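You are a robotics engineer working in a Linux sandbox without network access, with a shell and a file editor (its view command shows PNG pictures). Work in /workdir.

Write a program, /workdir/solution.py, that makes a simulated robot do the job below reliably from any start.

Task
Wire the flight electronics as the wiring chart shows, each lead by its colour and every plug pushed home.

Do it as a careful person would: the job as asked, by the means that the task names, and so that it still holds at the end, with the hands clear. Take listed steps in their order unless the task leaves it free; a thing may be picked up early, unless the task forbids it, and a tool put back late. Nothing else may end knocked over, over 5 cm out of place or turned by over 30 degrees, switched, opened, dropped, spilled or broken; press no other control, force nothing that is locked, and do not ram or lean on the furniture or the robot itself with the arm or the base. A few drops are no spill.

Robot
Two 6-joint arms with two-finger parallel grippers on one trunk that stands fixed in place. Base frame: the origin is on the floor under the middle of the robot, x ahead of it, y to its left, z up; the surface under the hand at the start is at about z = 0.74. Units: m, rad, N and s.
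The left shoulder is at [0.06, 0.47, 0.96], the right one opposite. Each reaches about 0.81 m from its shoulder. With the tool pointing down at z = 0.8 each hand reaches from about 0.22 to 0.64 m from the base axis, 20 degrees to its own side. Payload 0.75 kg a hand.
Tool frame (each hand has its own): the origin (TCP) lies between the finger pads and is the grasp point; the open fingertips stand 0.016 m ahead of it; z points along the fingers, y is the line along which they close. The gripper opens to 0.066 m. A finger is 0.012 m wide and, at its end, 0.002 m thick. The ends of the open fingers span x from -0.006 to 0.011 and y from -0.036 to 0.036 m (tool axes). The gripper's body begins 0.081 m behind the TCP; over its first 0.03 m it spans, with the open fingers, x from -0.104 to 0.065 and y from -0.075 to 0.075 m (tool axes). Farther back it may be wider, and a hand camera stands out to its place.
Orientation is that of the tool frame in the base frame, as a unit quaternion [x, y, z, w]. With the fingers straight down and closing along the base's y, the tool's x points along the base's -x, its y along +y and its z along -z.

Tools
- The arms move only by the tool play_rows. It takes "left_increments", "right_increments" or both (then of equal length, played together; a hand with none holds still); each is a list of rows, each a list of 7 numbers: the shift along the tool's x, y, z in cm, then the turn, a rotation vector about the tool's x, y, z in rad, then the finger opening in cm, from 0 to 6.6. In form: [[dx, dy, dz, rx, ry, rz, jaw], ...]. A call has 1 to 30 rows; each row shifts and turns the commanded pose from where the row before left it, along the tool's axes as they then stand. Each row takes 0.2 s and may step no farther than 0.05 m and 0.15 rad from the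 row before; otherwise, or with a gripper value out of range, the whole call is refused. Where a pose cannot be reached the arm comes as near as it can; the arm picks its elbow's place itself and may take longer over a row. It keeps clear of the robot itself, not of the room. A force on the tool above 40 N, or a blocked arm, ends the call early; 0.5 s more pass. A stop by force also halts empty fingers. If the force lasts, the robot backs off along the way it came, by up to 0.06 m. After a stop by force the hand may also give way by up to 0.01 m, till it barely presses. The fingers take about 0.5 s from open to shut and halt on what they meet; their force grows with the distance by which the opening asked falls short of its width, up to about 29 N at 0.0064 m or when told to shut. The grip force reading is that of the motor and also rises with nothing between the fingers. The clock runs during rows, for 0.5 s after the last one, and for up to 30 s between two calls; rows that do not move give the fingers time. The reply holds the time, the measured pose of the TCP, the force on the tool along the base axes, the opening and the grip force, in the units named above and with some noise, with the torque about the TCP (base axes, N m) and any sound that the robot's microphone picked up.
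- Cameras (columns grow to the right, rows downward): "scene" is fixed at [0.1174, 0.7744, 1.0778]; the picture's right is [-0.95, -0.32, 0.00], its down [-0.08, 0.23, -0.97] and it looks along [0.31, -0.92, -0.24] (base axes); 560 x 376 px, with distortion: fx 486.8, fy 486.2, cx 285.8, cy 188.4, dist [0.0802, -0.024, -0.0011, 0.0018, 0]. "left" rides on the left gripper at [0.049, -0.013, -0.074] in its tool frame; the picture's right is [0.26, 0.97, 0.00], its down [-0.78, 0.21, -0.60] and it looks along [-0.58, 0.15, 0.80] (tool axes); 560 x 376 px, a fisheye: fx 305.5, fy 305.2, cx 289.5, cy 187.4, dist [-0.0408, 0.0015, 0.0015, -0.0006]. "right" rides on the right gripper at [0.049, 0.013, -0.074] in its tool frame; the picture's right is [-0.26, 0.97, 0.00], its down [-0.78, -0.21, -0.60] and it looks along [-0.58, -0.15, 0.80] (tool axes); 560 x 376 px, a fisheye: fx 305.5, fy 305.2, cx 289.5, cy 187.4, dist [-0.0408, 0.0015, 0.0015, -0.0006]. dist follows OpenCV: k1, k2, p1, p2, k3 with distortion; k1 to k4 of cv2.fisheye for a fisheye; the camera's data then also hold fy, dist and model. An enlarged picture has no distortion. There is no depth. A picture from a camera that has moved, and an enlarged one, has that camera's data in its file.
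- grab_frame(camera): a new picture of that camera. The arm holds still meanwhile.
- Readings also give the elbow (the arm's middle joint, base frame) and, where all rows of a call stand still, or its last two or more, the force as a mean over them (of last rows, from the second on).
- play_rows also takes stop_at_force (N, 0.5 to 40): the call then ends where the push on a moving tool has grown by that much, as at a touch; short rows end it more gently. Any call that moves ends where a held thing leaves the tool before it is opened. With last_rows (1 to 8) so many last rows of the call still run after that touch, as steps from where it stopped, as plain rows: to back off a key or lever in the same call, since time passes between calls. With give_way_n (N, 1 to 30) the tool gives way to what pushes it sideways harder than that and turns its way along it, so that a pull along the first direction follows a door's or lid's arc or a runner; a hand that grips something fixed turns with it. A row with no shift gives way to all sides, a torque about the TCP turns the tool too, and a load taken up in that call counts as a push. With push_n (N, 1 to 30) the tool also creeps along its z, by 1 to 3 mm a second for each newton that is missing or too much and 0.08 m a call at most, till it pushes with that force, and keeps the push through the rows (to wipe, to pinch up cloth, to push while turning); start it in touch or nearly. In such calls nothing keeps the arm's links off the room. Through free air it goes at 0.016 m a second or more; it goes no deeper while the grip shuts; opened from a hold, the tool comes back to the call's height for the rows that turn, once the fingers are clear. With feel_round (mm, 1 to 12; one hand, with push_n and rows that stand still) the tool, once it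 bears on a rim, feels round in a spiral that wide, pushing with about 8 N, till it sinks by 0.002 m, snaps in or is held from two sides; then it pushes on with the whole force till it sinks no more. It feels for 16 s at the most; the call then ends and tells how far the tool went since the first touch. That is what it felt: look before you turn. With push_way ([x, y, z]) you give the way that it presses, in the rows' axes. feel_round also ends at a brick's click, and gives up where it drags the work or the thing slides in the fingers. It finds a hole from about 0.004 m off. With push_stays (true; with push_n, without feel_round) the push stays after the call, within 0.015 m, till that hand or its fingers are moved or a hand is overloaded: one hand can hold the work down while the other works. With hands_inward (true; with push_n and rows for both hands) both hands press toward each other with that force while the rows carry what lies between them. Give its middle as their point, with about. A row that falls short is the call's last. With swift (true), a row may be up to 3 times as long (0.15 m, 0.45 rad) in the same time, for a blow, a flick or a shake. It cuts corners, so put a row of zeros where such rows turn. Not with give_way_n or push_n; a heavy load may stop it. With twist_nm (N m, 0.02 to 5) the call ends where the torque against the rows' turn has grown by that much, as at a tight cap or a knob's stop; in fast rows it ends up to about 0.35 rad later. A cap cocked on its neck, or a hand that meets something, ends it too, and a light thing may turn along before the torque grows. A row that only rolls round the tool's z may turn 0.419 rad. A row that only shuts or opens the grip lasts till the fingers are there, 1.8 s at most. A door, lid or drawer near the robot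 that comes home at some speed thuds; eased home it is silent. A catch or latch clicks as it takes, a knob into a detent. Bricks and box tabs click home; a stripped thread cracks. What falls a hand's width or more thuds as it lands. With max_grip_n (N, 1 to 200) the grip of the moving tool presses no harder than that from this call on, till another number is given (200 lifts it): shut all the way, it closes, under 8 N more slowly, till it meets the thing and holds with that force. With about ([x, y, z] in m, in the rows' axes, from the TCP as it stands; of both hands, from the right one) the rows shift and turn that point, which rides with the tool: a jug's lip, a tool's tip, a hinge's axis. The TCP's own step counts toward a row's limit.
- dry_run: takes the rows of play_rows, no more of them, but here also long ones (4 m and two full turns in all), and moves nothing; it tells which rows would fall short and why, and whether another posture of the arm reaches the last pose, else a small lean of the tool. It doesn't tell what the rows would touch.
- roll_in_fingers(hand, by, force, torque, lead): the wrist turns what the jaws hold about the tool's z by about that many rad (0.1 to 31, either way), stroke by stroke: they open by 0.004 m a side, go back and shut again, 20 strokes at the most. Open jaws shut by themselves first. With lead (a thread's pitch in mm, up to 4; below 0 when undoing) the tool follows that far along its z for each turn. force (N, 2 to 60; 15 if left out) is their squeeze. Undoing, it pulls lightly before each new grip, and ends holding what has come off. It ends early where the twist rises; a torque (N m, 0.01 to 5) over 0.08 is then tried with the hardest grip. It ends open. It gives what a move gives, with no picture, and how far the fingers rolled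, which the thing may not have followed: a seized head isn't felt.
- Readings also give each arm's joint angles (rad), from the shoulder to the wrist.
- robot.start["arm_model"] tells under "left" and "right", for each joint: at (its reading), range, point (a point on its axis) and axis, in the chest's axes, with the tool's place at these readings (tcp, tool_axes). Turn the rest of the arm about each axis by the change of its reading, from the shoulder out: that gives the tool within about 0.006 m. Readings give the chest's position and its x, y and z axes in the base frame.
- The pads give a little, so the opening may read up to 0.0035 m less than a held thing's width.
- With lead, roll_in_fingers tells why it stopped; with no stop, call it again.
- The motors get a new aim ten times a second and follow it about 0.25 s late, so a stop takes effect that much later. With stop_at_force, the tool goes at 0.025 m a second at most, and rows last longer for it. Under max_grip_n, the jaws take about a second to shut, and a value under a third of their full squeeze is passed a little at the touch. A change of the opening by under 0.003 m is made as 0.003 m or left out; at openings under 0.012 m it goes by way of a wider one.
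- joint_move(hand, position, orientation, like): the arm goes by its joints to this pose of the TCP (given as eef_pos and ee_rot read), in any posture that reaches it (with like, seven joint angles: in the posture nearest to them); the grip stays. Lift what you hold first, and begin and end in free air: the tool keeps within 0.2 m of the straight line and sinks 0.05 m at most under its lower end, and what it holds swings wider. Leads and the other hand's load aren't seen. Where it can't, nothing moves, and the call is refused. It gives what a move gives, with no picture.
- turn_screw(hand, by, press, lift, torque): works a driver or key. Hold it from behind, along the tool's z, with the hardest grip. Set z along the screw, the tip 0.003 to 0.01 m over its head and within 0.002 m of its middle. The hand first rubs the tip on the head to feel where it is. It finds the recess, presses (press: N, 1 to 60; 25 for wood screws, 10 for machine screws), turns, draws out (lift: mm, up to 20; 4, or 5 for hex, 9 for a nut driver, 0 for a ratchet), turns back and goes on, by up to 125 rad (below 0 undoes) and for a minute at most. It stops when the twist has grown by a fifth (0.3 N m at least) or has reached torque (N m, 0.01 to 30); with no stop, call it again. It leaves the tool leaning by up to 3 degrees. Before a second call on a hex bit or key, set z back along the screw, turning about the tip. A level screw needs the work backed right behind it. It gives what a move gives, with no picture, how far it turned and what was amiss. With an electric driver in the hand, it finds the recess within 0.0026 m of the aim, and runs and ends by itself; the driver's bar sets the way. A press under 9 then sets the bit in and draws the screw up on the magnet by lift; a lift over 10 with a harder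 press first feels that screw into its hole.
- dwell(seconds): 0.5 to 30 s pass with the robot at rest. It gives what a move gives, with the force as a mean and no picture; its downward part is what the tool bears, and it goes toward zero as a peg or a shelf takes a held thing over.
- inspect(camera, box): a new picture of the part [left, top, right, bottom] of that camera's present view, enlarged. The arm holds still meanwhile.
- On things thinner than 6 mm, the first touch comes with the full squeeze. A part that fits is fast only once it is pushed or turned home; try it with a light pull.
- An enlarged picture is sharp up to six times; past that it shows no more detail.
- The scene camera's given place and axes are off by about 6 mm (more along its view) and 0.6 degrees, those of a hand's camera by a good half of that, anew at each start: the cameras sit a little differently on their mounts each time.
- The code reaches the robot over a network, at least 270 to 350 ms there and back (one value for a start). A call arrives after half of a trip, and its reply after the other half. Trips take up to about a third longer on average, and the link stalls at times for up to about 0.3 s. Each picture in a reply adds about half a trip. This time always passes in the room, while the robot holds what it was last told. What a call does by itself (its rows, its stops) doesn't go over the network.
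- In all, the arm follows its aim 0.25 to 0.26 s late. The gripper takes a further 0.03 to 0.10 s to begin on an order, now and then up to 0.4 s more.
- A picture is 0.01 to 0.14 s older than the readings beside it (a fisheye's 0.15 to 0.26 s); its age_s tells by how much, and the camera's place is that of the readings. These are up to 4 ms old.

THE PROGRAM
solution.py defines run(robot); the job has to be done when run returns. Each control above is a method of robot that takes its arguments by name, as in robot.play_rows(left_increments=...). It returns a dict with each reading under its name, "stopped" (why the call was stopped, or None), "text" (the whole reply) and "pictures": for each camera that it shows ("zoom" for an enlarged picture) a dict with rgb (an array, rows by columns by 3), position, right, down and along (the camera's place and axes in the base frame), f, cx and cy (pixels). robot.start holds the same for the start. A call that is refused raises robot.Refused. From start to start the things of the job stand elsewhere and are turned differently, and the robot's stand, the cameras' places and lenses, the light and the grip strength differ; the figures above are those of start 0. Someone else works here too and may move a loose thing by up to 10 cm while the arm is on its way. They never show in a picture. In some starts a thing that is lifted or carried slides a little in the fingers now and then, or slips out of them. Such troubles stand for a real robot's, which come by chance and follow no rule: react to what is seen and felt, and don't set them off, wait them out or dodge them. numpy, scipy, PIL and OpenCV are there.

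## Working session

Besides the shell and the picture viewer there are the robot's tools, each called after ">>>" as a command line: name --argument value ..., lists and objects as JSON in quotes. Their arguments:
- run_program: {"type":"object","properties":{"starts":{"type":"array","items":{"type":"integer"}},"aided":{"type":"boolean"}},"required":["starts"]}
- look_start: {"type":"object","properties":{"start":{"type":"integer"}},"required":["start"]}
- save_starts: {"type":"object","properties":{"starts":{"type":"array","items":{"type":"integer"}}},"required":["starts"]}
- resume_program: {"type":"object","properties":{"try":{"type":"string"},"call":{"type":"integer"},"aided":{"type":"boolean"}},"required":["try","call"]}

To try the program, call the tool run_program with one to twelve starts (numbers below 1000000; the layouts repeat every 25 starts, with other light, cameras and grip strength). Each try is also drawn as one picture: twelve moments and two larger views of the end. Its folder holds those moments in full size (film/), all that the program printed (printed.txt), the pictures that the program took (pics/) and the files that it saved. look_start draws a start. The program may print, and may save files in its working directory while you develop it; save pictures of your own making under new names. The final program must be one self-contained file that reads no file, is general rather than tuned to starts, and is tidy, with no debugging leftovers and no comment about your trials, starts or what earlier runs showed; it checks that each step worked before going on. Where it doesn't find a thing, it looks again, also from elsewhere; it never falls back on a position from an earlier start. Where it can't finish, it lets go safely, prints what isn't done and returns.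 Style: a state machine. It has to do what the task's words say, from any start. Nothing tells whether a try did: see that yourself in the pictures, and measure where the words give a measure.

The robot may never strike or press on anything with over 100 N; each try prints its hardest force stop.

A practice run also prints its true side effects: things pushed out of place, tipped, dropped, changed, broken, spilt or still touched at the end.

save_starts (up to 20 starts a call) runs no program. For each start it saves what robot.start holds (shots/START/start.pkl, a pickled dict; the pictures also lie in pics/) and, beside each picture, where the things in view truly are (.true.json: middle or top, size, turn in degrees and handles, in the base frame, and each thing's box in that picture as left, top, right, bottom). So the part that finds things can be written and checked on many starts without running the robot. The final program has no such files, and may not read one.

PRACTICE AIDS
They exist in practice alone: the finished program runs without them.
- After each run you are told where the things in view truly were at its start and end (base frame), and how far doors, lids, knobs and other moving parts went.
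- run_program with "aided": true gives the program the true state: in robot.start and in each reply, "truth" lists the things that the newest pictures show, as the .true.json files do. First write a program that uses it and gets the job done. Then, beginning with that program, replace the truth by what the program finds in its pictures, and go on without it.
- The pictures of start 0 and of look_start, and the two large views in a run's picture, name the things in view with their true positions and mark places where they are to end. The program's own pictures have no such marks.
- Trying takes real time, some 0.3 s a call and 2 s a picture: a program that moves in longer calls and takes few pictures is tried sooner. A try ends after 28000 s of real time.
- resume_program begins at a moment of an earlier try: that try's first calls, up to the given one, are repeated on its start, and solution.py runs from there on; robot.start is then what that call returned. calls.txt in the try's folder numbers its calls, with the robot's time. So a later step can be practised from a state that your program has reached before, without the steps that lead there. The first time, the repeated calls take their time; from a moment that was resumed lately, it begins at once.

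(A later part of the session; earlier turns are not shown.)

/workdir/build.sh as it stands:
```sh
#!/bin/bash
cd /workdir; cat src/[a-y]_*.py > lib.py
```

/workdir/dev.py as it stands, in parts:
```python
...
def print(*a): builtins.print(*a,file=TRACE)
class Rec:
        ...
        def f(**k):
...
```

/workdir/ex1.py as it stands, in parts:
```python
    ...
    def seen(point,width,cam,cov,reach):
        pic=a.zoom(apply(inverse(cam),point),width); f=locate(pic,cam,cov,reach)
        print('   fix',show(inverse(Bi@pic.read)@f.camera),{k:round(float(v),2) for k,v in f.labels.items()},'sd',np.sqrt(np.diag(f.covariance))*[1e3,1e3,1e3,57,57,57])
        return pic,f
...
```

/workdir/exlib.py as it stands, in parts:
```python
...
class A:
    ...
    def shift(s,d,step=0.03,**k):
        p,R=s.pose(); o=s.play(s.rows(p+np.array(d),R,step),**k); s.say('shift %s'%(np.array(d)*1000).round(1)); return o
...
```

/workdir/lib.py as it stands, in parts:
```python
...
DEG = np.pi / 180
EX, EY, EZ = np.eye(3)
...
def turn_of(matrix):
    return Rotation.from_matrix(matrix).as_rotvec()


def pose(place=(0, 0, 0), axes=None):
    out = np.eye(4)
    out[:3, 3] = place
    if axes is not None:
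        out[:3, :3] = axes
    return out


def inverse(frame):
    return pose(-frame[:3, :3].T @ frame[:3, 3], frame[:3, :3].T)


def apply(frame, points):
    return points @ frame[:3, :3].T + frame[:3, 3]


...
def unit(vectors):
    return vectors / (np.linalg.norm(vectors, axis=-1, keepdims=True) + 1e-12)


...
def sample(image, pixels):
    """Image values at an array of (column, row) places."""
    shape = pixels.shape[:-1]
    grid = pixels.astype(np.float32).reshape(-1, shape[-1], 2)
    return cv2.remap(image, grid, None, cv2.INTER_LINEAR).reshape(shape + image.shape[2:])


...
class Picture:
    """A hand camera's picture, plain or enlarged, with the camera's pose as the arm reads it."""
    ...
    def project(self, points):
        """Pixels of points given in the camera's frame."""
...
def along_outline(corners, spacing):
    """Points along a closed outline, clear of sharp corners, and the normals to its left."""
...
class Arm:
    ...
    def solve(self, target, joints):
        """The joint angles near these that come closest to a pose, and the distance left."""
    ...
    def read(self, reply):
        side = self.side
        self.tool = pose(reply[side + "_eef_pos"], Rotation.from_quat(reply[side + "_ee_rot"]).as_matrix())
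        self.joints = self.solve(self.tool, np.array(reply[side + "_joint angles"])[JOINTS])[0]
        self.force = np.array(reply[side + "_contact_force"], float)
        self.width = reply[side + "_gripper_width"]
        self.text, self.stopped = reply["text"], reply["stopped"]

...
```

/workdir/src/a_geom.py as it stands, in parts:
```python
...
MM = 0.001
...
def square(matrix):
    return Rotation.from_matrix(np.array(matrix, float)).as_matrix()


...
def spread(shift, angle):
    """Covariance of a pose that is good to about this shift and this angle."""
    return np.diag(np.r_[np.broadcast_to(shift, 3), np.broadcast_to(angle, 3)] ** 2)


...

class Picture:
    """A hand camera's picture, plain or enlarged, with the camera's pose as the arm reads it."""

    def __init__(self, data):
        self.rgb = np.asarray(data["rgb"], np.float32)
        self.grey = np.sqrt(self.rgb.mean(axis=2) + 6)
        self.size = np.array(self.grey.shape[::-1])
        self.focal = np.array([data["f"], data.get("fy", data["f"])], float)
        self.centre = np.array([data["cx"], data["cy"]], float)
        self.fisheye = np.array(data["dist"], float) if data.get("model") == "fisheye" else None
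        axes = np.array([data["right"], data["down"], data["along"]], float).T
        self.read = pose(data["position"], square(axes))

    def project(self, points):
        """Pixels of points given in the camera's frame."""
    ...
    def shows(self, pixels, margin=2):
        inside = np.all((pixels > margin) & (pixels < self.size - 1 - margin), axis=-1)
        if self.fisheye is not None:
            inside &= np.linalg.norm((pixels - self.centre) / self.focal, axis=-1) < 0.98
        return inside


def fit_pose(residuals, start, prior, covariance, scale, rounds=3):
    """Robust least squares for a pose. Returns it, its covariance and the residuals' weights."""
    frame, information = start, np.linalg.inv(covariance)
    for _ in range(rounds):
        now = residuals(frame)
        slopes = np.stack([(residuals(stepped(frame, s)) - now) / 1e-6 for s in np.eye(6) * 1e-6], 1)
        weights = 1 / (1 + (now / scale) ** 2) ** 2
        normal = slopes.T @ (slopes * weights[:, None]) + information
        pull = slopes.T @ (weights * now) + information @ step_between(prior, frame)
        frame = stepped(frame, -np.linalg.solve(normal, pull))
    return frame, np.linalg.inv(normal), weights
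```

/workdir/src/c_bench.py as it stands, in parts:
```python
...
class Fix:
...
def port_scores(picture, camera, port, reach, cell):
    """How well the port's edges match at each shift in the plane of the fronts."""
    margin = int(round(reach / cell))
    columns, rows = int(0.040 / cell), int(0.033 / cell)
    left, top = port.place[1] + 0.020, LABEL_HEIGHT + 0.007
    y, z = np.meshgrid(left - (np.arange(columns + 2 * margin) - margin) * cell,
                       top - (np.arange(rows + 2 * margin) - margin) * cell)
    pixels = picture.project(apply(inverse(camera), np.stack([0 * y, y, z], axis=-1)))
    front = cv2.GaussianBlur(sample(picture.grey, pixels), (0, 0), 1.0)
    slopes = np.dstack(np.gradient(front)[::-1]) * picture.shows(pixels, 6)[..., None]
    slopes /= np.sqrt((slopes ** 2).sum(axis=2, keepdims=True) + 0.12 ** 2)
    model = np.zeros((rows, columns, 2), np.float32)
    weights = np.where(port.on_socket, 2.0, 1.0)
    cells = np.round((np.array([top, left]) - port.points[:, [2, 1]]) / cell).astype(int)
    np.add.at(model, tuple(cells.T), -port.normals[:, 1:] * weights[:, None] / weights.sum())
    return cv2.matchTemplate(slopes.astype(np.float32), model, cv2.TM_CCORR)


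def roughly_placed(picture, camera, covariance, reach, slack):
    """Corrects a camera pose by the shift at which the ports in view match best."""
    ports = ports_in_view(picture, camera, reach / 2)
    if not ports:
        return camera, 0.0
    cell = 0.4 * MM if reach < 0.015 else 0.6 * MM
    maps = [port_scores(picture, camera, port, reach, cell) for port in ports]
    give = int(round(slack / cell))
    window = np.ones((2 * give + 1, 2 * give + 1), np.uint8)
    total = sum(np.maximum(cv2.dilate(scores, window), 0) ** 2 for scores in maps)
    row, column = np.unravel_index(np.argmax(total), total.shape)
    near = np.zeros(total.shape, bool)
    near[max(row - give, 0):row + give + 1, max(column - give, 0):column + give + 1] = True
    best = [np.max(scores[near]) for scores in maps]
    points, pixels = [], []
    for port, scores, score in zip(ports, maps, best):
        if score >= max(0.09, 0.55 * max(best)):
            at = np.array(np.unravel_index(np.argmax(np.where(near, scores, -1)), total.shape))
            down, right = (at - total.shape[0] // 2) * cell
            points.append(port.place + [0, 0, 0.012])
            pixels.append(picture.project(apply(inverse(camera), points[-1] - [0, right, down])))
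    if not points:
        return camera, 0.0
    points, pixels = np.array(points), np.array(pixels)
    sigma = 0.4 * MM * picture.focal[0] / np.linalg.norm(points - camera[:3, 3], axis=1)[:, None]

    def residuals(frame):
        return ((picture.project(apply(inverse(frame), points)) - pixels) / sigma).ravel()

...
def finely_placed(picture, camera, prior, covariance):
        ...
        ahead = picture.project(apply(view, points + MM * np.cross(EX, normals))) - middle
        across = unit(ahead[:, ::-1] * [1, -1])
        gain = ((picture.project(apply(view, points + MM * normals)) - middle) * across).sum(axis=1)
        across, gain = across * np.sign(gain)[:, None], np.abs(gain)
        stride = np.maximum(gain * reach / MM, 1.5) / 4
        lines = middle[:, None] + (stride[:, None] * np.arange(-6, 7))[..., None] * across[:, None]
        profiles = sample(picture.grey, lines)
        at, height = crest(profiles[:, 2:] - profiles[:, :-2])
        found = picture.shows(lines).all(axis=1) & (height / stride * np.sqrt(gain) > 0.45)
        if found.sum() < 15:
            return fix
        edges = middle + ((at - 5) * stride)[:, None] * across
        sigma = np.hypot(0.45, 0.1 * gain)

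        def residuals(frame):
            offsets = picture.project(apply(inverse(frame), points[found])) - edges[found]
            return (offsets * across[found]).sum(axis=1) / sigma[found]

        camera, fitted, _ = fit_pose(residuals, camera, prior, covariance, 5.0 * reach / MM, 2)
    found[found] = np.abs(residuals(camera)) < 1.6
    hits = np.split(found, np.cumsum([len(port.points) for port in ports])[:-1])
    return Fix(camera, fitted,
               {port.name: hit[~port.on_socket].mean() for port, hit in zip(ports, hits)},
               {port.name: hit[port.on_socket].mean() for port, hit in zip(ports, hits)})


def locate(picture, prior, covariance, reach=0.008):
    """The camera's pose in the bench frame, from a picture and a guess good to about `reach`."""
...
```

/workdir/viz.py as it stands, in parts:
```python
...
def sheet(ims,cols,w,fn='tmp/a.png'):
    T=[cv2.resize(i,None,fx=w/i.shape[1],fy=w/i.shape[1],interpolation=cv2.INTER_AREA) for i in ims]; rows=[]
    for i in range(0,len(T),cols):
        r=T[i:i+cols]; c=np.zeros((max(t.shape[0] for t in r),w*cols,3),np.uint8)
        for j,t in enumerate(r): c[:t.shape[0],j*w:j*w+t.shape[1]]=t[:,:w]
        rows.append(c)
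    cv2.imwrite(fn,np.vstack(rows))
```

View /workdir/tmp/a.png

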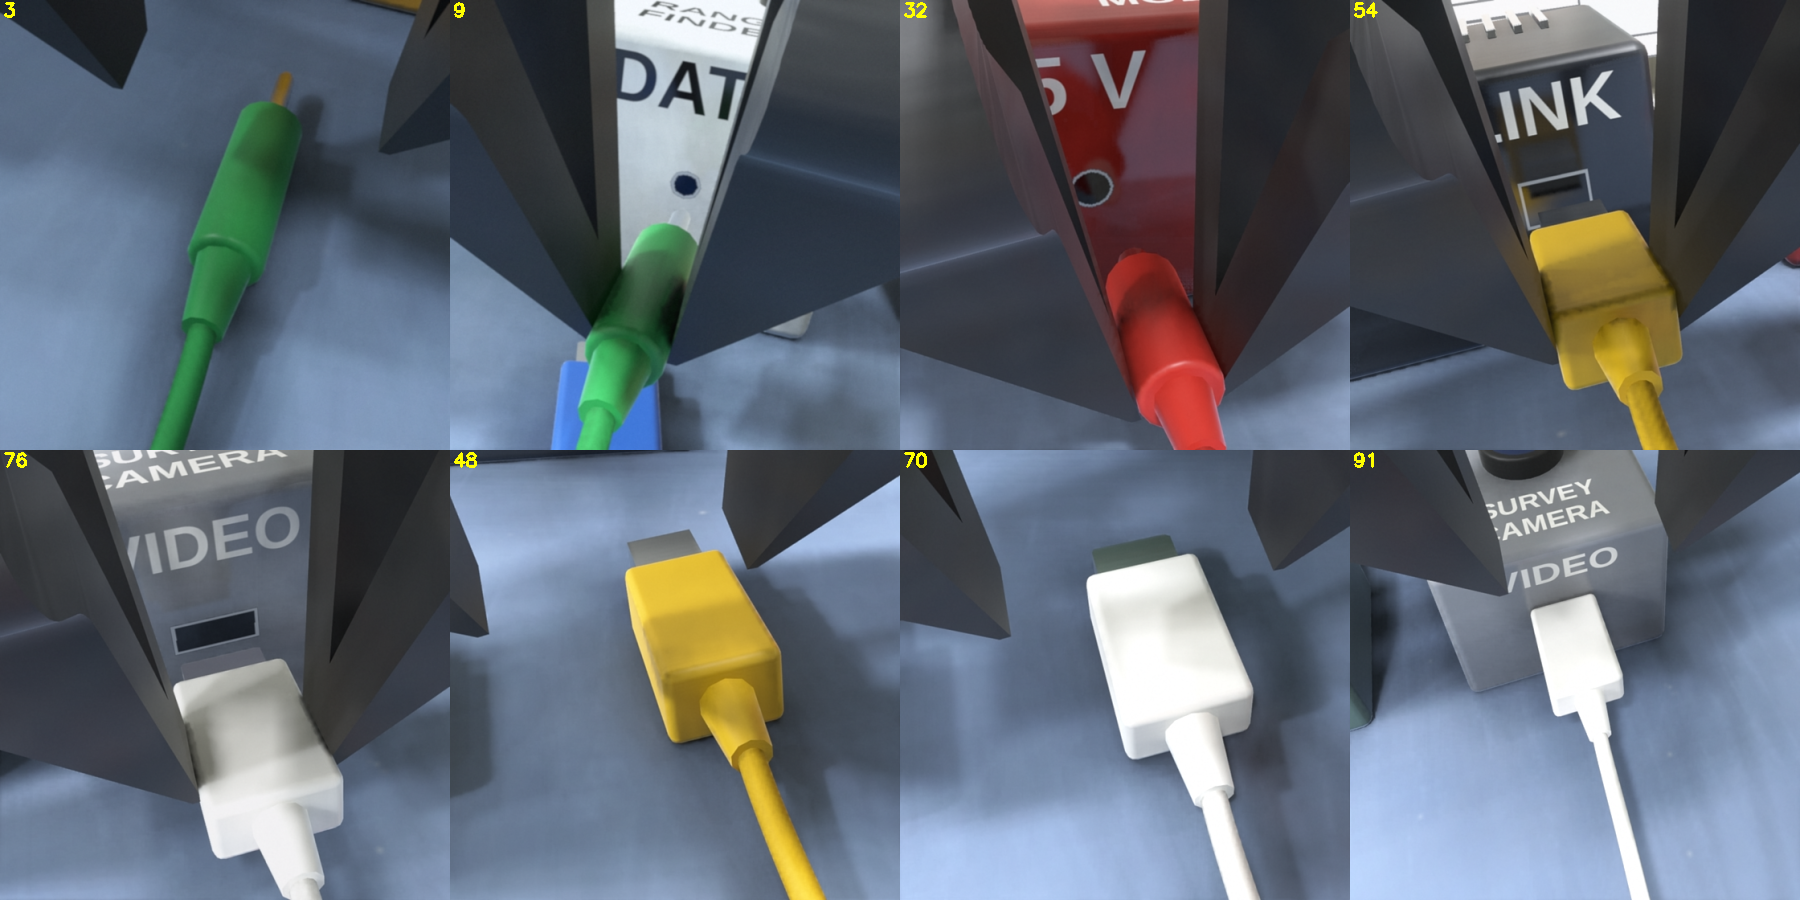

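```bash
cd /workdir; cat > tl.py <<'E'
import pickle,glob,sys,time
from lib import *
from viz import *
np.set_printoptions(suppress=True,precision=2,linewidth=170)
def show(T): return np.r_[T[:3,3]*1000,turn_of(T[:3,:3])/DEG].round(2)
def load(run): return pickle.load(open(glob.glob('runs/%s'%run)[0]+'/log.pkl','rb'))
def pic_of(L,c): return Picture(list(L[c-1][2]['pictures'].values())[-1])
def tool_of(L,c):
    side=L[c-1][1]['camera']; o=L[c-1][3]
    return pose(o[side+'_eef_pos'],Rotation.from_quat(o[side+'_ee_rot']).as_matrix())
E
python3 - <<'E'
from tl import *
ims=[]
for st in (1,2,3,4):
    s,L=load('016_start%d'%st)
    for c in (6,12):
        p=pic_of(L,c); M=inverse(tool_of(L,c))@p.read
        print(st,c,show(M))
        for sg in (-1,1):
            x,y=np.meshgrid(np.linspace(-0.022,0.022,220),np.linspace(-0.011,0.017,140),indexing='ij')
            P=np.stack([x,sg*(0.033+y),0*x+0.016],-1)
            im=np.clip(255*(sample(p.rgb,p.project(apply(inverse(M),P)))/255)**0.6,0,255).astype(np.uint8)[:,:,::-1].copy()
            for xx in (-0.006,0.006): cv2.drawMarker(im,(55,int((xx+0.022)*5000)),(0,0,255),cv2.MARKER_CROSS,8)
            ims.append(im)
sheet(ims,8,190)
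E
```

```text
1 6 [ 49.22  12.39 -74.11 -25.61 -33.31 100.73]
1 12 [ 49.35 -12.53 -73.8  -31.04 -23.88  72.53]
2 6 [ 48.85  12.39 -74.19 -25.72 -33.33 100.82]
2 12 [ 49.   -12.54 -73.36 -31.16 -23.97  72.46]
3 6 [ 49.27  12.87 -73.86 -25.49 -33.33 100.7 ]
3 12 [ 49.25 -12.33 -73.87 -30.92 -23.91  72.38]
4 6 [ 48.52  12.82 -73.7  -25.81 -33.23 100.89]
4 12 [ 49.21 -12.33 -72.99 -31.12 -23.93  72.57]
```

View /workdir/tmp/a.png

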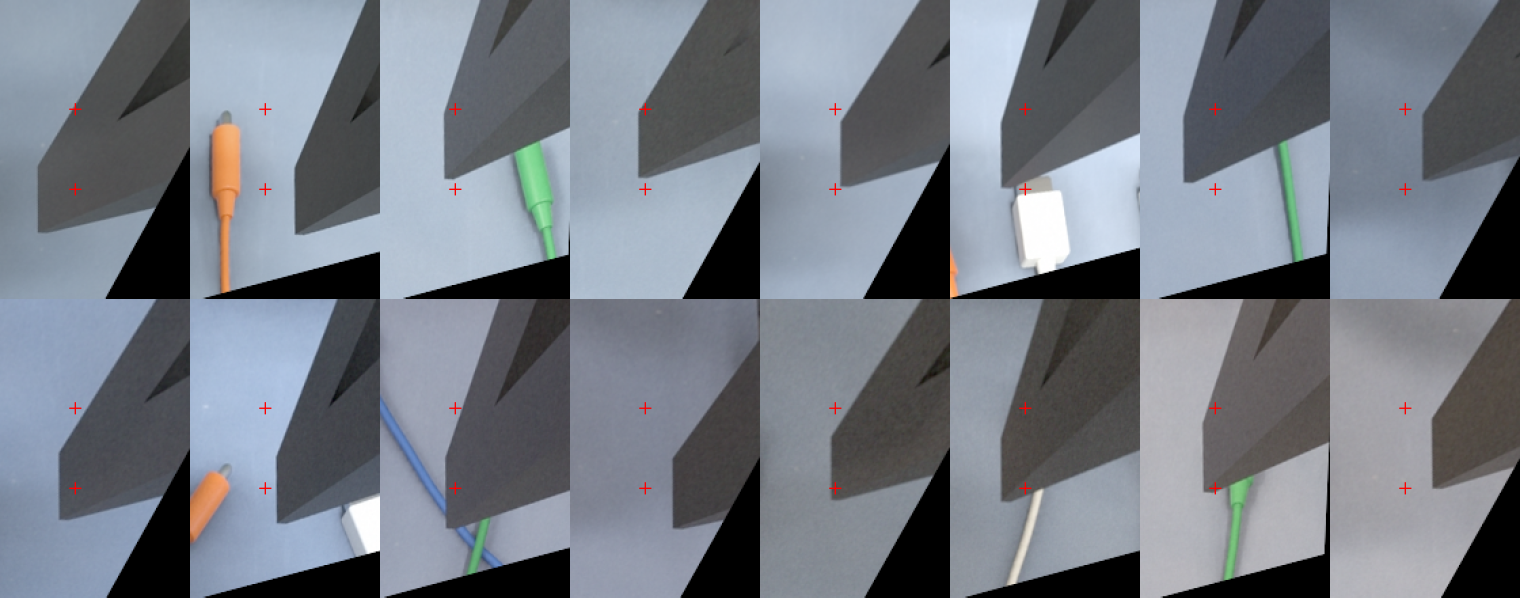

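```bash
cd /workdir; python3 - <<'E'
from tl import *
ims=[]
for st in range(1,13):
    s,L=load('016_start%d'%st)
    for c in (2,8): ims.append(bgr(pic_of(L,c))[::-1,::-1][60:,60:500].copy())
sheet(ims,6,290)
E
```

```text
(no output)
```

View /workdir/tmp/a.png

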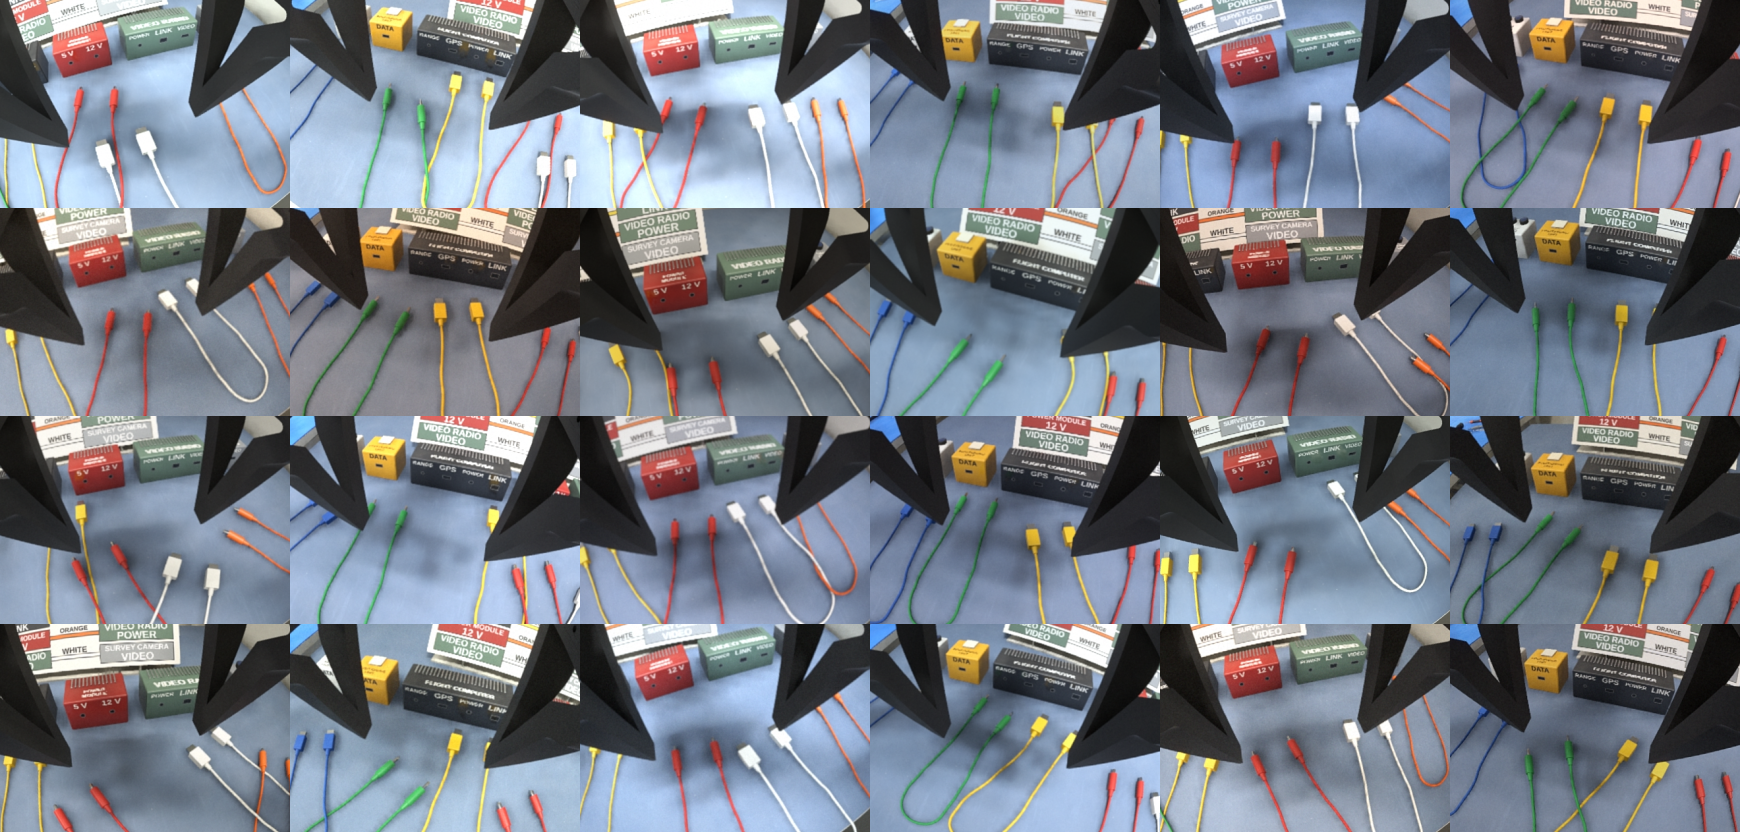

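```bash
cd /workdir; python3 - <<'E'
import re
s=open('src/a_geom.py').read()
s=s.replace('''class Picture:
''','''def edge_matches(grey, seen, cells, normals, size):
    """How well edges at these (row, column) cells, with normals toward the light, fit at each shift."""
    slopes = np.dstack(np.gradient(cv2.GaussianBlur(grey, (0, 0), 1.0))) * seen[..., None]
    slopes /= np.sqrt((slopes ** 2).sum(axis=2, keepdims=True) + 0.12 ** 2)
    model = np.zeros((*size, 2), np.float32)
    np.add.at(model, tuple(np.round(cells).astype(int).T), normals / np.linalg.norm(normals, axis=1).sum())
    return cv2.matchTemplate(slopes.astype(np.float32), model, cv2.TM_CCORR)


def highest(scores):
    return np.array(np.unravel_index(np.argmax(scores), scores.shape))


class Picture:
''')
s=s.replace('''        self.read = pose(data["position"], square(axes))
''','''        self.read = pose(data["position"], square(axes))
        self.hidden = np.zeros(self.grey.shape, np.uint8)
''')
s=s.replace('''def fit_pose(''','''    def hide(self, points, margin):
        """Marks the hull of these points (camera frame), and a margin in m round it, as covered."""
        hull = cv2.convexHull(np.round(self.project(points)).astype(np.int32))
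        width = int(2 * margin * self.focal[0] / np.linalg.norm(points.mean(axis=0))) + 1
        cv2.fillConvexPoly(self.hidden, hull, 1)
        cv2.polylines(self.hidden, [hull], True, 1, width)

    def shows_freely(self, pixels, margin=2):
        return self.shows(pixels, margin) & (sample(self.hidden, pixels) == 0)


def fit_pose(''').replace('''        return inside


    def hide''','''        return inside

    def hide''')
open('src/a_geom.py','w').write(s)
s=open('src/c_bench.py').read()
a=s.index('    front = cv2.GaussianBlur'); b=s.index('def roughly_placed')
s=s[:a]+'''    cells = (np.array([top, left]) - port.points[:, [2, 1]]) / cell
    normals = -port.normals[:, [2, 1]] * np.where(port.on_socket, 2.0, 1.0)[:, None]
    return edge_matches(sample(picture.grey, pixels), picture.shows_freely(pixels, 6), cells, normals, (rows, columns))


'''+s[b:]
s=s.replace("row, column = np.unravel_index(np.argmax(total), total.shape)","row, column = highest(total)")
s=s.replace("""            at = np.array(np.unravel_index(np.argmax(np.where(near, scores, -1)), total.shape))
            down, right = (at - total.shape[0] // 2) * cell""","""            down, right = (highest(np.where(near, scores, -1)) - total.shape[0] // 2) * cell""")
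s=s.replace("found = picture.shows(lines).all(axis=1) & (height / stride","found = picture.shows_freely(lines).all(axis=1) & (height / stride")
s=s.replace("sigma = np.hypot(0.45, 0.1 * gain)\n","sigma = 2 * np.hypot(0.45, 0.1 * gain)\n").replace("5.0 * reach / MM, 2)","2.5 * reach / MM, 2)").replace("np.abs(residuals(camera)) < 1.6","np.abs(residuals(camera)) < 0.8")
open('src/c_bench.py','w').write(s)
E
./build.sh; cat > t_row.py <<'E'
from tl import *
for st in map(int,sys.argv[1:]):
    s,L=load('016_start%d'%st)
    for c in (3,9,6,12):
        p=pic_of(L,c); t=time.time(); R=[]
        for x in (0.50,0.54,0.58):
            for y in (-0.07,-0.025,0.02,0.065):
                B=pose([x,y,0.74]); f=locate(p,inverse(B)@p.read,spread([0.03,0.03,0.006],3*DEG),0.035)
                R.append((f.support,x,y,f))
        R.sort(key=lambda r:-r[0]); f=R[0][3]
        print(st,c,'%.1fs'%(time.time()-t),np.array([r[0] for r in R]).round(1),(p.read[:3,3]-f.camera[:3,3]).round(4)*1000,show(p.read@inverse(f.camera))[3:],np.sqrt(np.diag(f.covariance))[:3]*1000)
E
python3 t_row.py 1 4 5 7 10
```

```text
1 3 1.0s [5.  5.  1.4 1.2 1.2 1.2 0.8 0.4 0.2 0.2 0.1 0.1] [555.9  -8.8 733.7] [-2.1  -3.29  3.16] [0.89 0.64 1.07]
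1 9 0.9s [5.  5.  2.  1.6 0.9 0.7 0.7 0.7 0.6 0.6 0.6 0.5] [570.7  -9.7 732.9] [ 2.29 -1.97 -1.47] [0.88 0.54 1.09]
1 6 0.6s [2.8 2.8 2.8 2.8 1.4 1.  1.  0.9 0.2 0.2 0.2 0.1] [556.3  -8.6 734.3] [-3.78 -1.52  3.2 ] [0.97 1.31 1.15]
1 12 0.5s [1.9 1.9 1.9 1.  1.  0.8 0.7 0.4 0.4 0.3 0.3 0.2] [566.5 -14.  728.2] [ 2.88 -1.95 -1.98] [1.4  2.8  1.68]
4 3 1.0s [4.7 4.6 2.4 1.6 1.4 1.2 1.1 1.  0.9 0.8 0.6 0.6] [566.9 -19.4 730.9] [-2.04 -0.1   0.67] [1.05 0.57 1.31]
4 9 0.9s [5.  5.  5.  5.  1.7 1.6 1.4 1.  0.8 0.8 0.8 0.8] [564.4 -10.8 742.2] [0.21 0.82 2.26] [0.84 0.53 1.07]
4 6 0.6s [2.3 2.3 2.3 1.  1.  0.9 0.9 0.8 0.7 0.6 0.5 0.3] [567.  -12.7 733.2] [-1.75  1.2   0.28] [1.3  1.73 1.58]
4 12 0.5s [1.9 1.9 1.9 1.9 1.2 1.2 1.  1.  0.4 0.2 0.2 0.2] [560.4 -15.6 736.7] [ 0.45 -0.13  2.52] [1.33 2.65 1.62]
5 3 0.9s [4.1 4.1 1.  0.9 0.9 0.8 0.7 0.7 0.6 0.5 0.4 0.4] [510.2 -19.7 735.5] [ 1.35  1.   -0.03] [0.93 0.71 0.95]
5 9 0.9s [3.7 1.2 1.1 1.  0.8 0.8 0.8 0.7 0.7 0.6 0.6 0.5] [502.7  -8.5 733.3] [ 1.37 -2.43 -3.39] [0.88 0.5  0.82]
5 6 0.5s [2.  2.  1.1 1.  0.5 0.5 0.4 0.3 0.3 0.2 0.2 0. ] [509.7 -15.9 733.5] [ 1.54 -0.23 -0.31] [1.01 1.38 0.97]
5 12 0.5s [1.4 0.7 0.6 0.5 0.4 0.4 0.4 0.3 0.3 0.2 0.2 0.1] [499.2  -7.  729.2] [ 1.65 -2.84 -4.96] [1.3  2.38 1.15]
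7 3 1.0s [4.8 4.8 4.7 1.5 1.5 1.3 1.2 0.6 0.4 0.4 0.3 0.3] [565.2 -15.8 732.4] [-0.09  0.03 -1.16] [0.98 0.54 1.21]
7 9 0.9s [4.9 4.9 4.9 4.9 1.8 1.7 1.3 0.9 0.8 0.5 0.5 0.5] [562.1  -6.6 734.2] [0.4  0.94 0.31] [0.89 0.56 1.09]
7 6 0.5s [2.4 2.4 2.4 1.2 1.1 1.  1.  0.6 0.3 0.3 0.2 0.1] [564.8 -16.7 734. ] [ 0.59  0.29 -0.73] [1.2  1.68 1.45]
7 12 0.5s [1.9 1.9 1.9 1.9 1.  1.  1.  0.4 0.3 0.3 0.3 0.1] [557.9 -12.9 729.2] [0.55 0.18 1.  ] [1.4  2.7  1.64]
10 3 1.0s [4.1 1.  1.  0.9 0.8 0.7 0.7 0.7 0.6 0.6 0.5 0.5] [508.4 -14.2 741.7] [ 2.62  1.92 -3.12] [0.84 0.62 0.87]
10 9 0.9s [4.6 4.6 1.5 1.5 1.3 1.1 1.1 1.  0.6 0.5 0.5 0.5] [513.6  -8.8 729.8] [ 1.13  0.01 -0.3 ] [0.76 0.46 0.74]
10 6 0.6s [2.3 2.3 1.  0.8 0.6 0.6 0.5 0.5 0.2 0.2 0.2 0.1] [508.4  -9.  739.6] [ 2.96  0.38 -3.72] [0.91 1.33 0.89]
10 12 0.5s [1.9 1.9 1.  0.9 0.8 0.4 0.4 0.4 0.4 0.4 0.3 0.3] [509.4 -13.2 727. ] [ 1.3  -0.43 -0.21] [1.12 2.03 1.06]
```

```bash
cd /workdir; cat > t_tip.py <<'E'
from tl import *
FINGERTIP = np.array([5, 0, 16]) * MM
def fingertip_offset(picture, mount, opening):
    cell, reach, across, rays = 0.2 * MM, 12 * MM, [], []
    corners = np.array([[-14.5, 2.6], [-9.7, 0], [0, 0], [0, 1.2], [-1.8, 7]]) * MM
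    points, normals = along_outline(corners, 0.3 * MM)
    keep=slice(0,-int(np.linalg.norm(corners[0]-corners[-1])/(0.3*MM)))
    points,normals=points[keep],-normals[keep]
    low = corners.min(axis=0); size = np.ceil(np.ptp(corners, axis=0) / cell).astype(int) + 1
    margin=int(reach/cell); sc=[]
    for side in (-1, 1):
        x, y = np.meshgrid(*[first + (np.arange(count + 2 * margin) - margin) * cell for first, count in zip(low, size)], indexing="ij")
        tip = FINGERTIP + side * opening / 2 * EY
        pixels = picture.project(apply(inverse(mount), tip + np.stack([x, side * y, 0 * x], axis=-1)))
        scores = edge_matches(sample(picture.grey, pixels), picture.shows(pixels), (points - low) / cell, normals, size)
        shift = (highest(scores) - margin) * cell; sc.append(scores.max())
        ray = unit(tip + [shift[0], side * shift[1], 0] - mount[:3, 3])
        across.append(np.eye(3) - np.outer(ray, ray)); rays.append(across[-1] @ tip)
    place=np.linalg.solve(sum(across), sum(rays))
    return pose(place,mount[:3,:3]),min(sc),np.linalg.norm(across[0]@place-rays[0])
A=[]
for st in range(1,13):
    s,L=load('016_start%d'%st)
    for side,cs in (('right',(2,5,3)),('left',(8,11,9))):
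        out=[]
        for c in (0,)+cs:
            p=pic_of(L,c) if c else Picture(s['pictures'][side]); T=tool_of(L,c) if c else pose(s[side+'_eef_pos'],Rotation.from_quat(s[side+'_ee_rot']).as_matrix())
            M0=inverse(T)@p.read; M=M0
            for k in range(2): M,sc,res=fingertip_offset(p,M,0.066)
            out.append('%s %.2f %.1f'%(((M-M0)[:3,3]*1000).round(1),sc,res*1000))
        A.append((M-M0)[:3,3]); print(st,side[0],' | '.join(out))
print(np.mean(A,0)*1000,np.std(A,0)*1000)
E
python3 t_tip.py
```

```text
1 r [-6.6 -4.6 -1.4] 0.96 0.1 | [-5.8 -4.3 -2.5] 0.97 0.1 | [-6.9 -4.7 -1.7] 0.98 0.1 | [-5.6 -4.2 -2.8] 0.94 0.1
1 l [ 3.6 -0.2 -3.7] 0.95 0.0 | [ 4.5  0.1 -3.1] 0.95 0.0 | [ 2.8 -0.7 -4. ] 0.95 0.1 | [ 4.5 -0.1 -3.1] 0.92 0.1
2 r [ 1.1  3.1 -4. ] 0.92 0.0 | [ 1.6  3.2 -4.3] 0.91 0.1 | [ 1.1  3.2 -4. ] 0.96 0.2 | [ 1.5  3.  -4. ] 0.82 0.1
2 l [ 2.5 -3.7 -2.6] 0.96 0.1 | [ 2.7 -3.2 -2.3] 0.95 0.1 | [ 1.8 -4.2 -3.2] 0.96 0.2 | [ 2.9 -3.4 -2.5] 0.89 0.0
3 r [-5.3 -1.8 -0.6] 0.97 0.1 | [-5.2 -1.2 -0.9] 0.98 0.2 | [-5.6 -1.7 -1.2] 0.98 0.3 | [-5.1 -1.4 -1.4] 0.96 0.2
3 l [-8.  -1.5  3.2] 0.96 0.1 | [-7.5 -1.2  3.9] 0.95 0.0 | [-8.4 -2.1  3.4] 0.94 0.1 | [-7.4 -1.2  3.6] 0.89 0.1
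4 r [ 0.3  3.  -5.5] 0.96 0.2 | [ 0.2  3.1 -7.8] 0.96 0.2 | [-0.1  2.9 -6.1] 0.94 0.0 | [ 0.4  3.  -7.8] 0.91 0.0
4 l [-1.7 -1.6  3.9] 0.94 0.1 | [-1.9 -1.9  3.3] 0.95 0.3 | [-2.4 -2.3  2.6] 0.95 0.2 | [-1.6 -2.1  3.4] 0.92 0.1
5 r [-3.7  1.9 -4.6] 0.95 0.1 | [-3.3  1.8 -5.2] 0.93 0.1 | [-4.1  1.6 -5.2] 0.96 0.0 | [-2.9  1.6 -5.1] 0.83 0.1
5 l [-9.6 -3.7 -1.9] 0.96 0.2 | [-9.1 -3.  -2.1] 0.94 0.3 | [-9.5 -3.6 -2.2] 0.96 0.1 | [-9.  -3.1 -2.1] 0.86 0.3
6 r [-7.7 -3.6  5. ] 0.89 0.1 | [-7.5 -3.5  3.9] 0.97 0.0 | [-8.2 -3.7  5.2] 0.98 0.0 | [-7.3 -3.6  3.4] 0.96 0.0
6 l [-3.8 -3.3  2.6] 0.92 0.1 | [-3.3 -2.8  2.1] 0.92 0.2 | [-4.8 -3.9  1.5] 0.94 0.2 | [-3.2 -2.8  2.1] 0.89 0.1
7 r [-0.4  1.7 -4.6] 0.94 0.1 | [-0.2  1.6 -4.9] 0.95 0.2 | [-0.8  1.5 -4.3] 0.96 0.1 | [-0.   1.5 -5.2] 0.92 0.1
7 l [-5.6 -1.7 -4.9] 0.96 0.0 | [-5.2 -1.3 -5.4] 0.96 0.0 | [-6.5 -2.4 -6. ] 0.95 0.0 | [-5.1 -1.7 -6. ] 0.91 0.0
8 r [-2.9 -0.5 -0.1] 0.97 0.3 | [-2.8 -0.2 -0.4] 0.97 0.4 | [-3.2 -0.7 -0.3] 0.98 0.2 | [-2.6 -0.3 -0.9] 0.96 0.3
8 l [-4.5  0.   1.6] 0.97 0.0 | [-3.6  0.9  2.2] 0.90 0.1 | [-5.9 -0.6  1.6] 0.96 0.0 | [-3.5  0.9  2.4] 0.90 0.1
9 r [ 0.3  0.8 -2.6] 0.96 0.1 | [-0.1  0.7 -4.2] 0.96 0.1 | [-0.3  0.9 -2.9] 0.96 0.3 | [ 0.   0.6 -4.5] 0.91 0.1
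9 l [-2.  -0.2 -0.1] 0.95 0.2 | [-1.   0.2 -0. ] 0.94 0.1 | [-2.8 -0.4 -0.8] 0.95 0.1 | [-0.8  0.5 -0.3] 0.91 0.2
10 r [-5.3 -2.2  1.1] 0.93 0.0 | [-5.3 -2.7 -0. ] 0.97 0.2 | [-5.4 -2.4  0.8] 0.97 0.2 | [-5.2 -2.7 -0.3] 0.96 0.2
10 l [-4.3 -1.3 -6.7] 0.95 0.0 | [-3.2 -0.4 -7. ] 0.96 0.1 | [-5.1 -1.9 -6.7] 0.96 0.0 | [-3.2 -0.7 -7. ] 0.91 0.2
11 r [-1.3 -1.  -1.1] 0.94 0.1 | [-1.5 -0.2 -1.9] 0.97 0.0 | [-2.  -0.9 -1.4] 0.97 0.1 | [-1.4 -0.3 -2.5] 0.94 0.1
11 l [-5.2 -0.6 -3.7] 0.96 0.1 | [-4.6 -0.4 -4.8] 0.97 0.1 | [-5.4 -0.7 -4.3] 0.94 0.2 | [-4.8 -0.9 -5.6] 0.93 0.1
12 r [-3.1  2.3 -2.5] 0.95 0.0 | [-2.5  2.2 -3.1] 0.95 0.0 | [-3.   2.2 -2.2] 0.94 0.0 | [-2.4  2.2 -3.1] 0.91 0.0
12 l [-3.3 -0.9 -0.6] 0.95 0.1 | [-2.8 -0.6 -0.8] 0.95 0.0 | [-4.1 -1.7 -1.2] 0.95 0.3 | [-2.8 -0.8 -0.8] 0.89 0.0
[-2.69 -0.66 -2.09] [3.2  2.02 3.26]
```

```bash
cd /workdir; sed -i '/^A=\[\]/,$d' t_tip.py; python3 - <<'E'
from t_tip import *
import t_tip
t_tip.FINGERTIP[0]=0.0075
for st in (1,4,8):
    s,L=load('016_start%d'%st)
    for side,cs in (('right',(2,5,3)),('left',(8,11,9))):
        out=[]
        for c in (0,)+cs:
            p=pic_of(L,c) if c else Picture(s['pictures'][side]); T=tool_of(L,c) if c else pose(s[side+'_eef_pos'],Rotation.from_quat(s[side+'_ee_rot']).as_matrix())
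            M0=inverse(T)@p.read; M=M0
            for k in range(2): M,sc,res=fingertip_offset(p,M,0.066)
            out.append('%s %s'%((M0[:3,3]*1000).round(1),(M[:3,3]*1000).round(1)))
        print(st,side[0],' | '.join(out))
s,L=load('015*')
for side,cs in (('left',(0,2,22)),('right',(0,25,47,69,45,67,91))):
    for c in cs:
        p=pic_of(L,c) if c else Picture(s['pictures'][side]); T=tool_of(L,c) if c else pose(s[side+'_eef_pos'],Rotation.from_quat(s[side+'_ee_rot']).as_matrix())
        w=L[c-1][3][side+'_gripper_width'] if c else 0.0661
        M0=inverse(T)@p.read; M=M0
        for k in range(2): M,sc,res=fingertip_offset(p,M,w)
        print(side,c,w,show(M0),(M[:3,3]*1000).round(1),round(sc,2))
E
```

```text
1 r [ 48.8  12.4 -74.3] [ 44.7   7.8 -75.7] | [ 48.4  12.3 -72.9] [ 45.1   8.  -75.4] | [ 49.1  12.4 -74.2] [ 44.7   7.7 -75.9] | [ 48.4  12.2 -72.8] [ 45.3   7.9 -75.8]
1 l [ 48.4 -13.3 -73.9] [ 54.6 -13.5 -77.6] | [ 47.9 -13.3 -74.4] [ 54.9 -13.2 -77.5] | [ 49.3 -12.6 -73.7] [ 54.5 -13.4 -77.7] | [ 47.9 -13.3 -74.4] [ 54.9 -13.4 -77.5]
4 r [ 47.8  13.  -74.3] [ 50.6  16.  -79.9] | [ 48.7  12.5 -71.7] [ 51.3  15.6 -79.6] | [ 48.5  12.8 -73.7] [ 51.   15.7 -80.1] | [ 48.8  12.5 -71.7] [ 51.8  15.4 -79.7]
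4 l [ 48.5 -13.2 -73.9] [ 49.2 -14.8 -70.1] | [ 48.8 -13.  -73.5] [ 49.3 -14.8 -70.2] | [ 49.1 -12.4 -73. ] [ 49.2 -14.7 -70.4] | [ 48.7 -13.  -73.5] [ 49.5 -15.  -70.4]
8 r [ 48.2  13.4 -74.2] [ 47.8  13.  -74.3] | [ 48.2  13.1 -73.4] [ 47.9  13.  -73.7] | [ 48.5  13.3 -73.9] [ 47.8  12.6 -74.3] | [ 48.2  13.1 -73.3] [ 48.2  12.9 -74.2]
8 l [ 48.3 -12.8 -73.6] [ 46.3 -12.7 -72. ] | [ 47.6 -13.4 -74.1] [ 46.5 -12.6 -71.7] | [ 49.5 -12.2 -73.7] [ 46.1 -12.8 -72.1] | [ 47.5 -13.5 -74.1] [ 46.6 -12.7 -71.5]
left 0 0.0661 [ 49.14 -12.91 -74.02 -31.19 -23.92  72.51] [ 50.7 -12.3 -71.4] 0.97
left 2 0.0351 [ 48.67 -13.16 -73.41 -31.2  -23.86  72.41] [ 51.1 -12.4 -72.4] 0.78
left 22 0.0278 [ 48.43 -12.79 -74.2  -31.19 -23.71  72.52] [ 29.8  -5.8 -41.2] 0.8
right 0 0.0661 [ 49.14  13.25 -74.2  -25.65 -33.34 100.93] [ 48.1  11.4 -71.8] 0.93
right 25 0.0351 [ 49.03  12.52 -74.15 -25.76 -33.24 100.8 ] [ 48.8  11.2 -73.1] 0.76
right 47 0.0348 [ 49.01  12.78 -74.05 -25.85 -33.26 100.77] [ 48.9  11.3 -73. ] 0.83
right 69 0.0348 [ 48.82  13.   -73.79 -25.69 -33.29 100.9 ] [ 48.3  11.3 -72.3] 0.84
right 45 0.0278 [ 49.37  12.76 -74.22 -25.69 -33.34 100.83] [ 58.4  15.1 -79. ] 0.68
right 67 0.0278 [ 49.03  12.52 -74.31 -25.62 -33.3  100.82] [ 46.4  10.9 -70. ] 0.5
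right 91 0.0278 [ 49.57  12.89 -74.1  -25.65 -33.24 100.88] [ 49.1  11.1 -73.5] 0.71
```

```bash
cd /workdir; python3 - <<'E'
from tl import *
s,L=load('015*')
for i,l in enumerate(L):
    if l[0] in('inspect','grab_frame') and l[1]['camera']=='right':
        p=pic_of(L,i+1); print(i+1,l[0][:4],show(inverse(tool_of(L,i+1))@p.read),list(l[2]['pictures'].values())[0].get('age_s'),[k for k in l[2] if k!='pictures'])
print(L[24][2]['text']); print({k:v for k,v in L[24][2]['pictures']['right'].items() if k!='rgb'})
for st in range(1,13):
    s,L=load('016_start%d'%st); print(st,[show(inverse(tool_of(L,c))@pic_of(L,c).read)[:3].round(1) for c in (2,3,5,6,8,9,11,12)][2:])
E
```

```text
25 grab [ 49.03  12.52 -74.15 -25.76 -33.24 100.8 ] 0.246 ['stopped', 'text', 'taken']
26 insp [ 49.16  12.53 -74.08 -25.74 -33.23 100.79] 0.229 ['stopped', 'text', '3.01 times; it has an f, cx and cy of its own']
30 insp [ 49.31  13.63 -73.85 -25.64 -33.6  101.09] 0.231 ['stopped', 'text', '2.70 times; it has an f, cx and cy of its own']
32 insp [ 49.25  12.95 -74.09 -25.77 -33.29 100.98] 0.242 ['stopped', 'text', '2.65 times; it has an f, cx and cy of its own']
42 insp [ 49.01  12.92 -74.34 -25.72 -33.24 100.87] 0.217 ['stopped', 'text', '2.60 times; it has an f, cx and cy of its own']
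45 insp [ 49.37  12.76 -74.22 -25.69 -33.34 100.83] 0.218 ['stopped', 'text', '2.50 times; it has an f, cx and cy of its own']
47 grab [ 49.01  12.78 -74.05 -25.85 -33.26 100.77] 0.239 ['stopped', 'text', 'taken']
48 insp [ 49.13  12.68 -73.88 -25.82 -33.26 100.77] 0.225 ['stopped', 'text', '3.01 times; it has an f, cx and cy of its own']
52 insp [ 48.4   12.69 -74.31 -25.63 -33.35 100.82] 0.236 ['stopped', 'text', '2.69 times; it has an f, cx and cy of its own']
54 insp [ 49.07  12.77 -73.59 -25.72 -33.36 100.82] 0.236 ['stopped', 'text', '2.69 times; it has an f, cx and cy of its own']
64 insp [ 48.91  13.01 -74.53 -25.52 -33.24 100.94] 0.222 ['stopped', 'text', '2.69 times; it has an f, cx and cy of its own']
67 insp [ 49.03  12.52 -74.31 -25.62 -33.3  100.82] 0.234 ['stopped', 'text', '2.39 times; it has an f, cx and cy of its own']
69 grab [ 48.82  13.   -73.79 -25.69 -33.29 100.9 ] 0.219 ['stopped', 'text', 'taken']
70 insp [ 48.93  13.03 -73.71 -25.67 -33.28 100.9 ] 0.225 ['stopped', 'text', '3.04 times; it has an f, cx and cy of its own']
74 insp [ 48.87  12.69 -74.24 -25.64 -33.36 100.94] 0.229 ['stopped', 'text', '2.72 times; it has an f, cx and cy of its own']
76 insp [ 48.63  12.79 -74.35 -25.66 -33.26 100.88] 0.239 ['stopped', 'text', '2.69 times; it has an f, cx and cy of its own']
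78 insp [ 48.85  12.65 -74.15 -25.72 -33.16 100.85] 0.243 ['stopped', 'text', '2.69 times; it has an f, cx and cy of its own']
83 insp [ 48.95  12.71 -74.08 -25.72 -33.3  100.89] 0.229 ['stopped', 'text', '2.68 times; it has an f, cx and cy of its own']
88 insp [ 48.75  12.84 -74.4  -25.69 -33.21 100.99] 0.242 ['stopped', 'text', '2.69 times; it has an f, cx and cy of its own']
91 insp [ 49.57  12.89 -74.1  -25.65 -33.24 100.88] 0.229 ['stopped', 'text', '2.40 times; it has an f, cx and cy of its own']
taken
{'position': array([ 0.35, -0.21,  0.84]), 'right': array([0.13, 0.99, 0.08]), 'down': array([ 0.58, -0.14,  0.8 ]), 'along': array([ 0.81, -0.06, -0.59]), 'f': 305.5, 'cx': 289.5, 'cy': 187.4, 'fy': 305.2, 'dist': array([-0.04,  0.  ,  0.  , -0.  ]), 'model': 'fisheye', 'age_s': 0.246}
1 [array([ 49.1,  12.4, -74.2]), array([ 49.2,  12.4, -74.1]), array([ 47.9, -13.3, -74.4]), array([ 47.9, -13.3, -74.4]), array([ 49.3, -12.6, -73.7]), array([ 49.4, -12.5, -73.8])]
2 [array([ 48.8,  12.4, -74.2]), array([ 48.8,  12.4, -74.2]), array([ 48.4, -13.4, -74. ]), array([ 48.4, -13.5, -74. ]), array([ 49. , -12.5, -73.4]), array([ 49. , -12.5, -73.4])]
3 [array([ 49.2,  12.9, -73.8]), array([ 49.3,  12.9, -73.9]), array([ 48.6, -13.4, -74.1]), array([ 48.5, -13.5, -74. ]), array([ 49.2, -12.4, -73.9]), array([ 49.2, -12.3, -73.9])]
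4 [array([ 48.5,  12.8, -73.7]), array([ 48.5,  12.8, -73.7]), array([ 48.8, -13. , -73.6]), array([ 48.6, -13. , -73.5]), array([ 49.1, -12.4, -73. ]), array([ 49.2, -12.3, -73. ])]
5 [array([ 49. ,  12.7, -73.6]), array([ 49.2,  12.7, -73.6]), array([ 48.4, -13.5, -73.6]), array([ 48.4, -13.6, -73.6]), array([ 48.9, -12.8, -73.6]), array([ 49. , -12.7, -73.6])]
6 [array([ 49.3,  12.4, -74.1]), array([ 49.3,  12.4, -74.1]), array([ 48.4, -13.2, -74. ]), array([ 48.3, -13.3, -74.1]), array([ 49.6, -12.3, -73.2]), array([ 49.7, -12.2, -73.2])]
7 [array([ 48.6,  12.8, -74.1]), array([ 48.7,  12.8, -74. ]), array([ 48.8, -13.3, -73. ]), array([ 48.8, -13.3, -72.8]), array([ 49.8, -12.4, -73.2]), array([ 50. , -12.4, -73.2])]
8 [array([ 48.5,  13.3, -73.9]), array([ 48.6,  13.3, -73.9]), array([ 47.6, -13.4, -74.1]), array([ 47.6, -13.5, -74.1]), array([ 49.6, -12.2, -73.7]), array([ 49.6, -12.2, -73.7])]
9 [array([ 49. ,  12.2, -74.1]), array([ 49. ,  12.2, -74.1]), array([ 47.8, -13.2, -73.9]), array([ 47.7, -13.6, -73.7]), array([ 49.5, -12.6, -73.5]), array([ 49.5, -12.6, -73.5])]
10 [array([ 49.1,  12.9, -74. ]), array([ 49.2,  12.9, -74. ]), array([ 48.3, -13.4, -73.6]), array([ 48.3, -13.4, -73.6]), array([ 49.6, -12.2, -73.8]), array([ 49.6, -12.2, -73.8])]
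11 [array([ 49.5,  12.7, -74.1]), array([ 49.5,  12.7, -74.1]), array([ 48.4, -13.2, -72.7]), array([ 48.5, -13.1, -71.8]), array([ 49.1, -12.5, -73.5]), array([ 49.1, -12.5, -73.5])]
12 [array([ 48.9,  12.9, -74.3]), array([ 49. ,  12.9, -74.3]), array([ 48.4, -12.8, -73.9]), array([ 48.4, -12.9, -73.8]), array([ 49.6, -12.1, -73.3]), array([ 49.6, -12.1, -73.3])]
```

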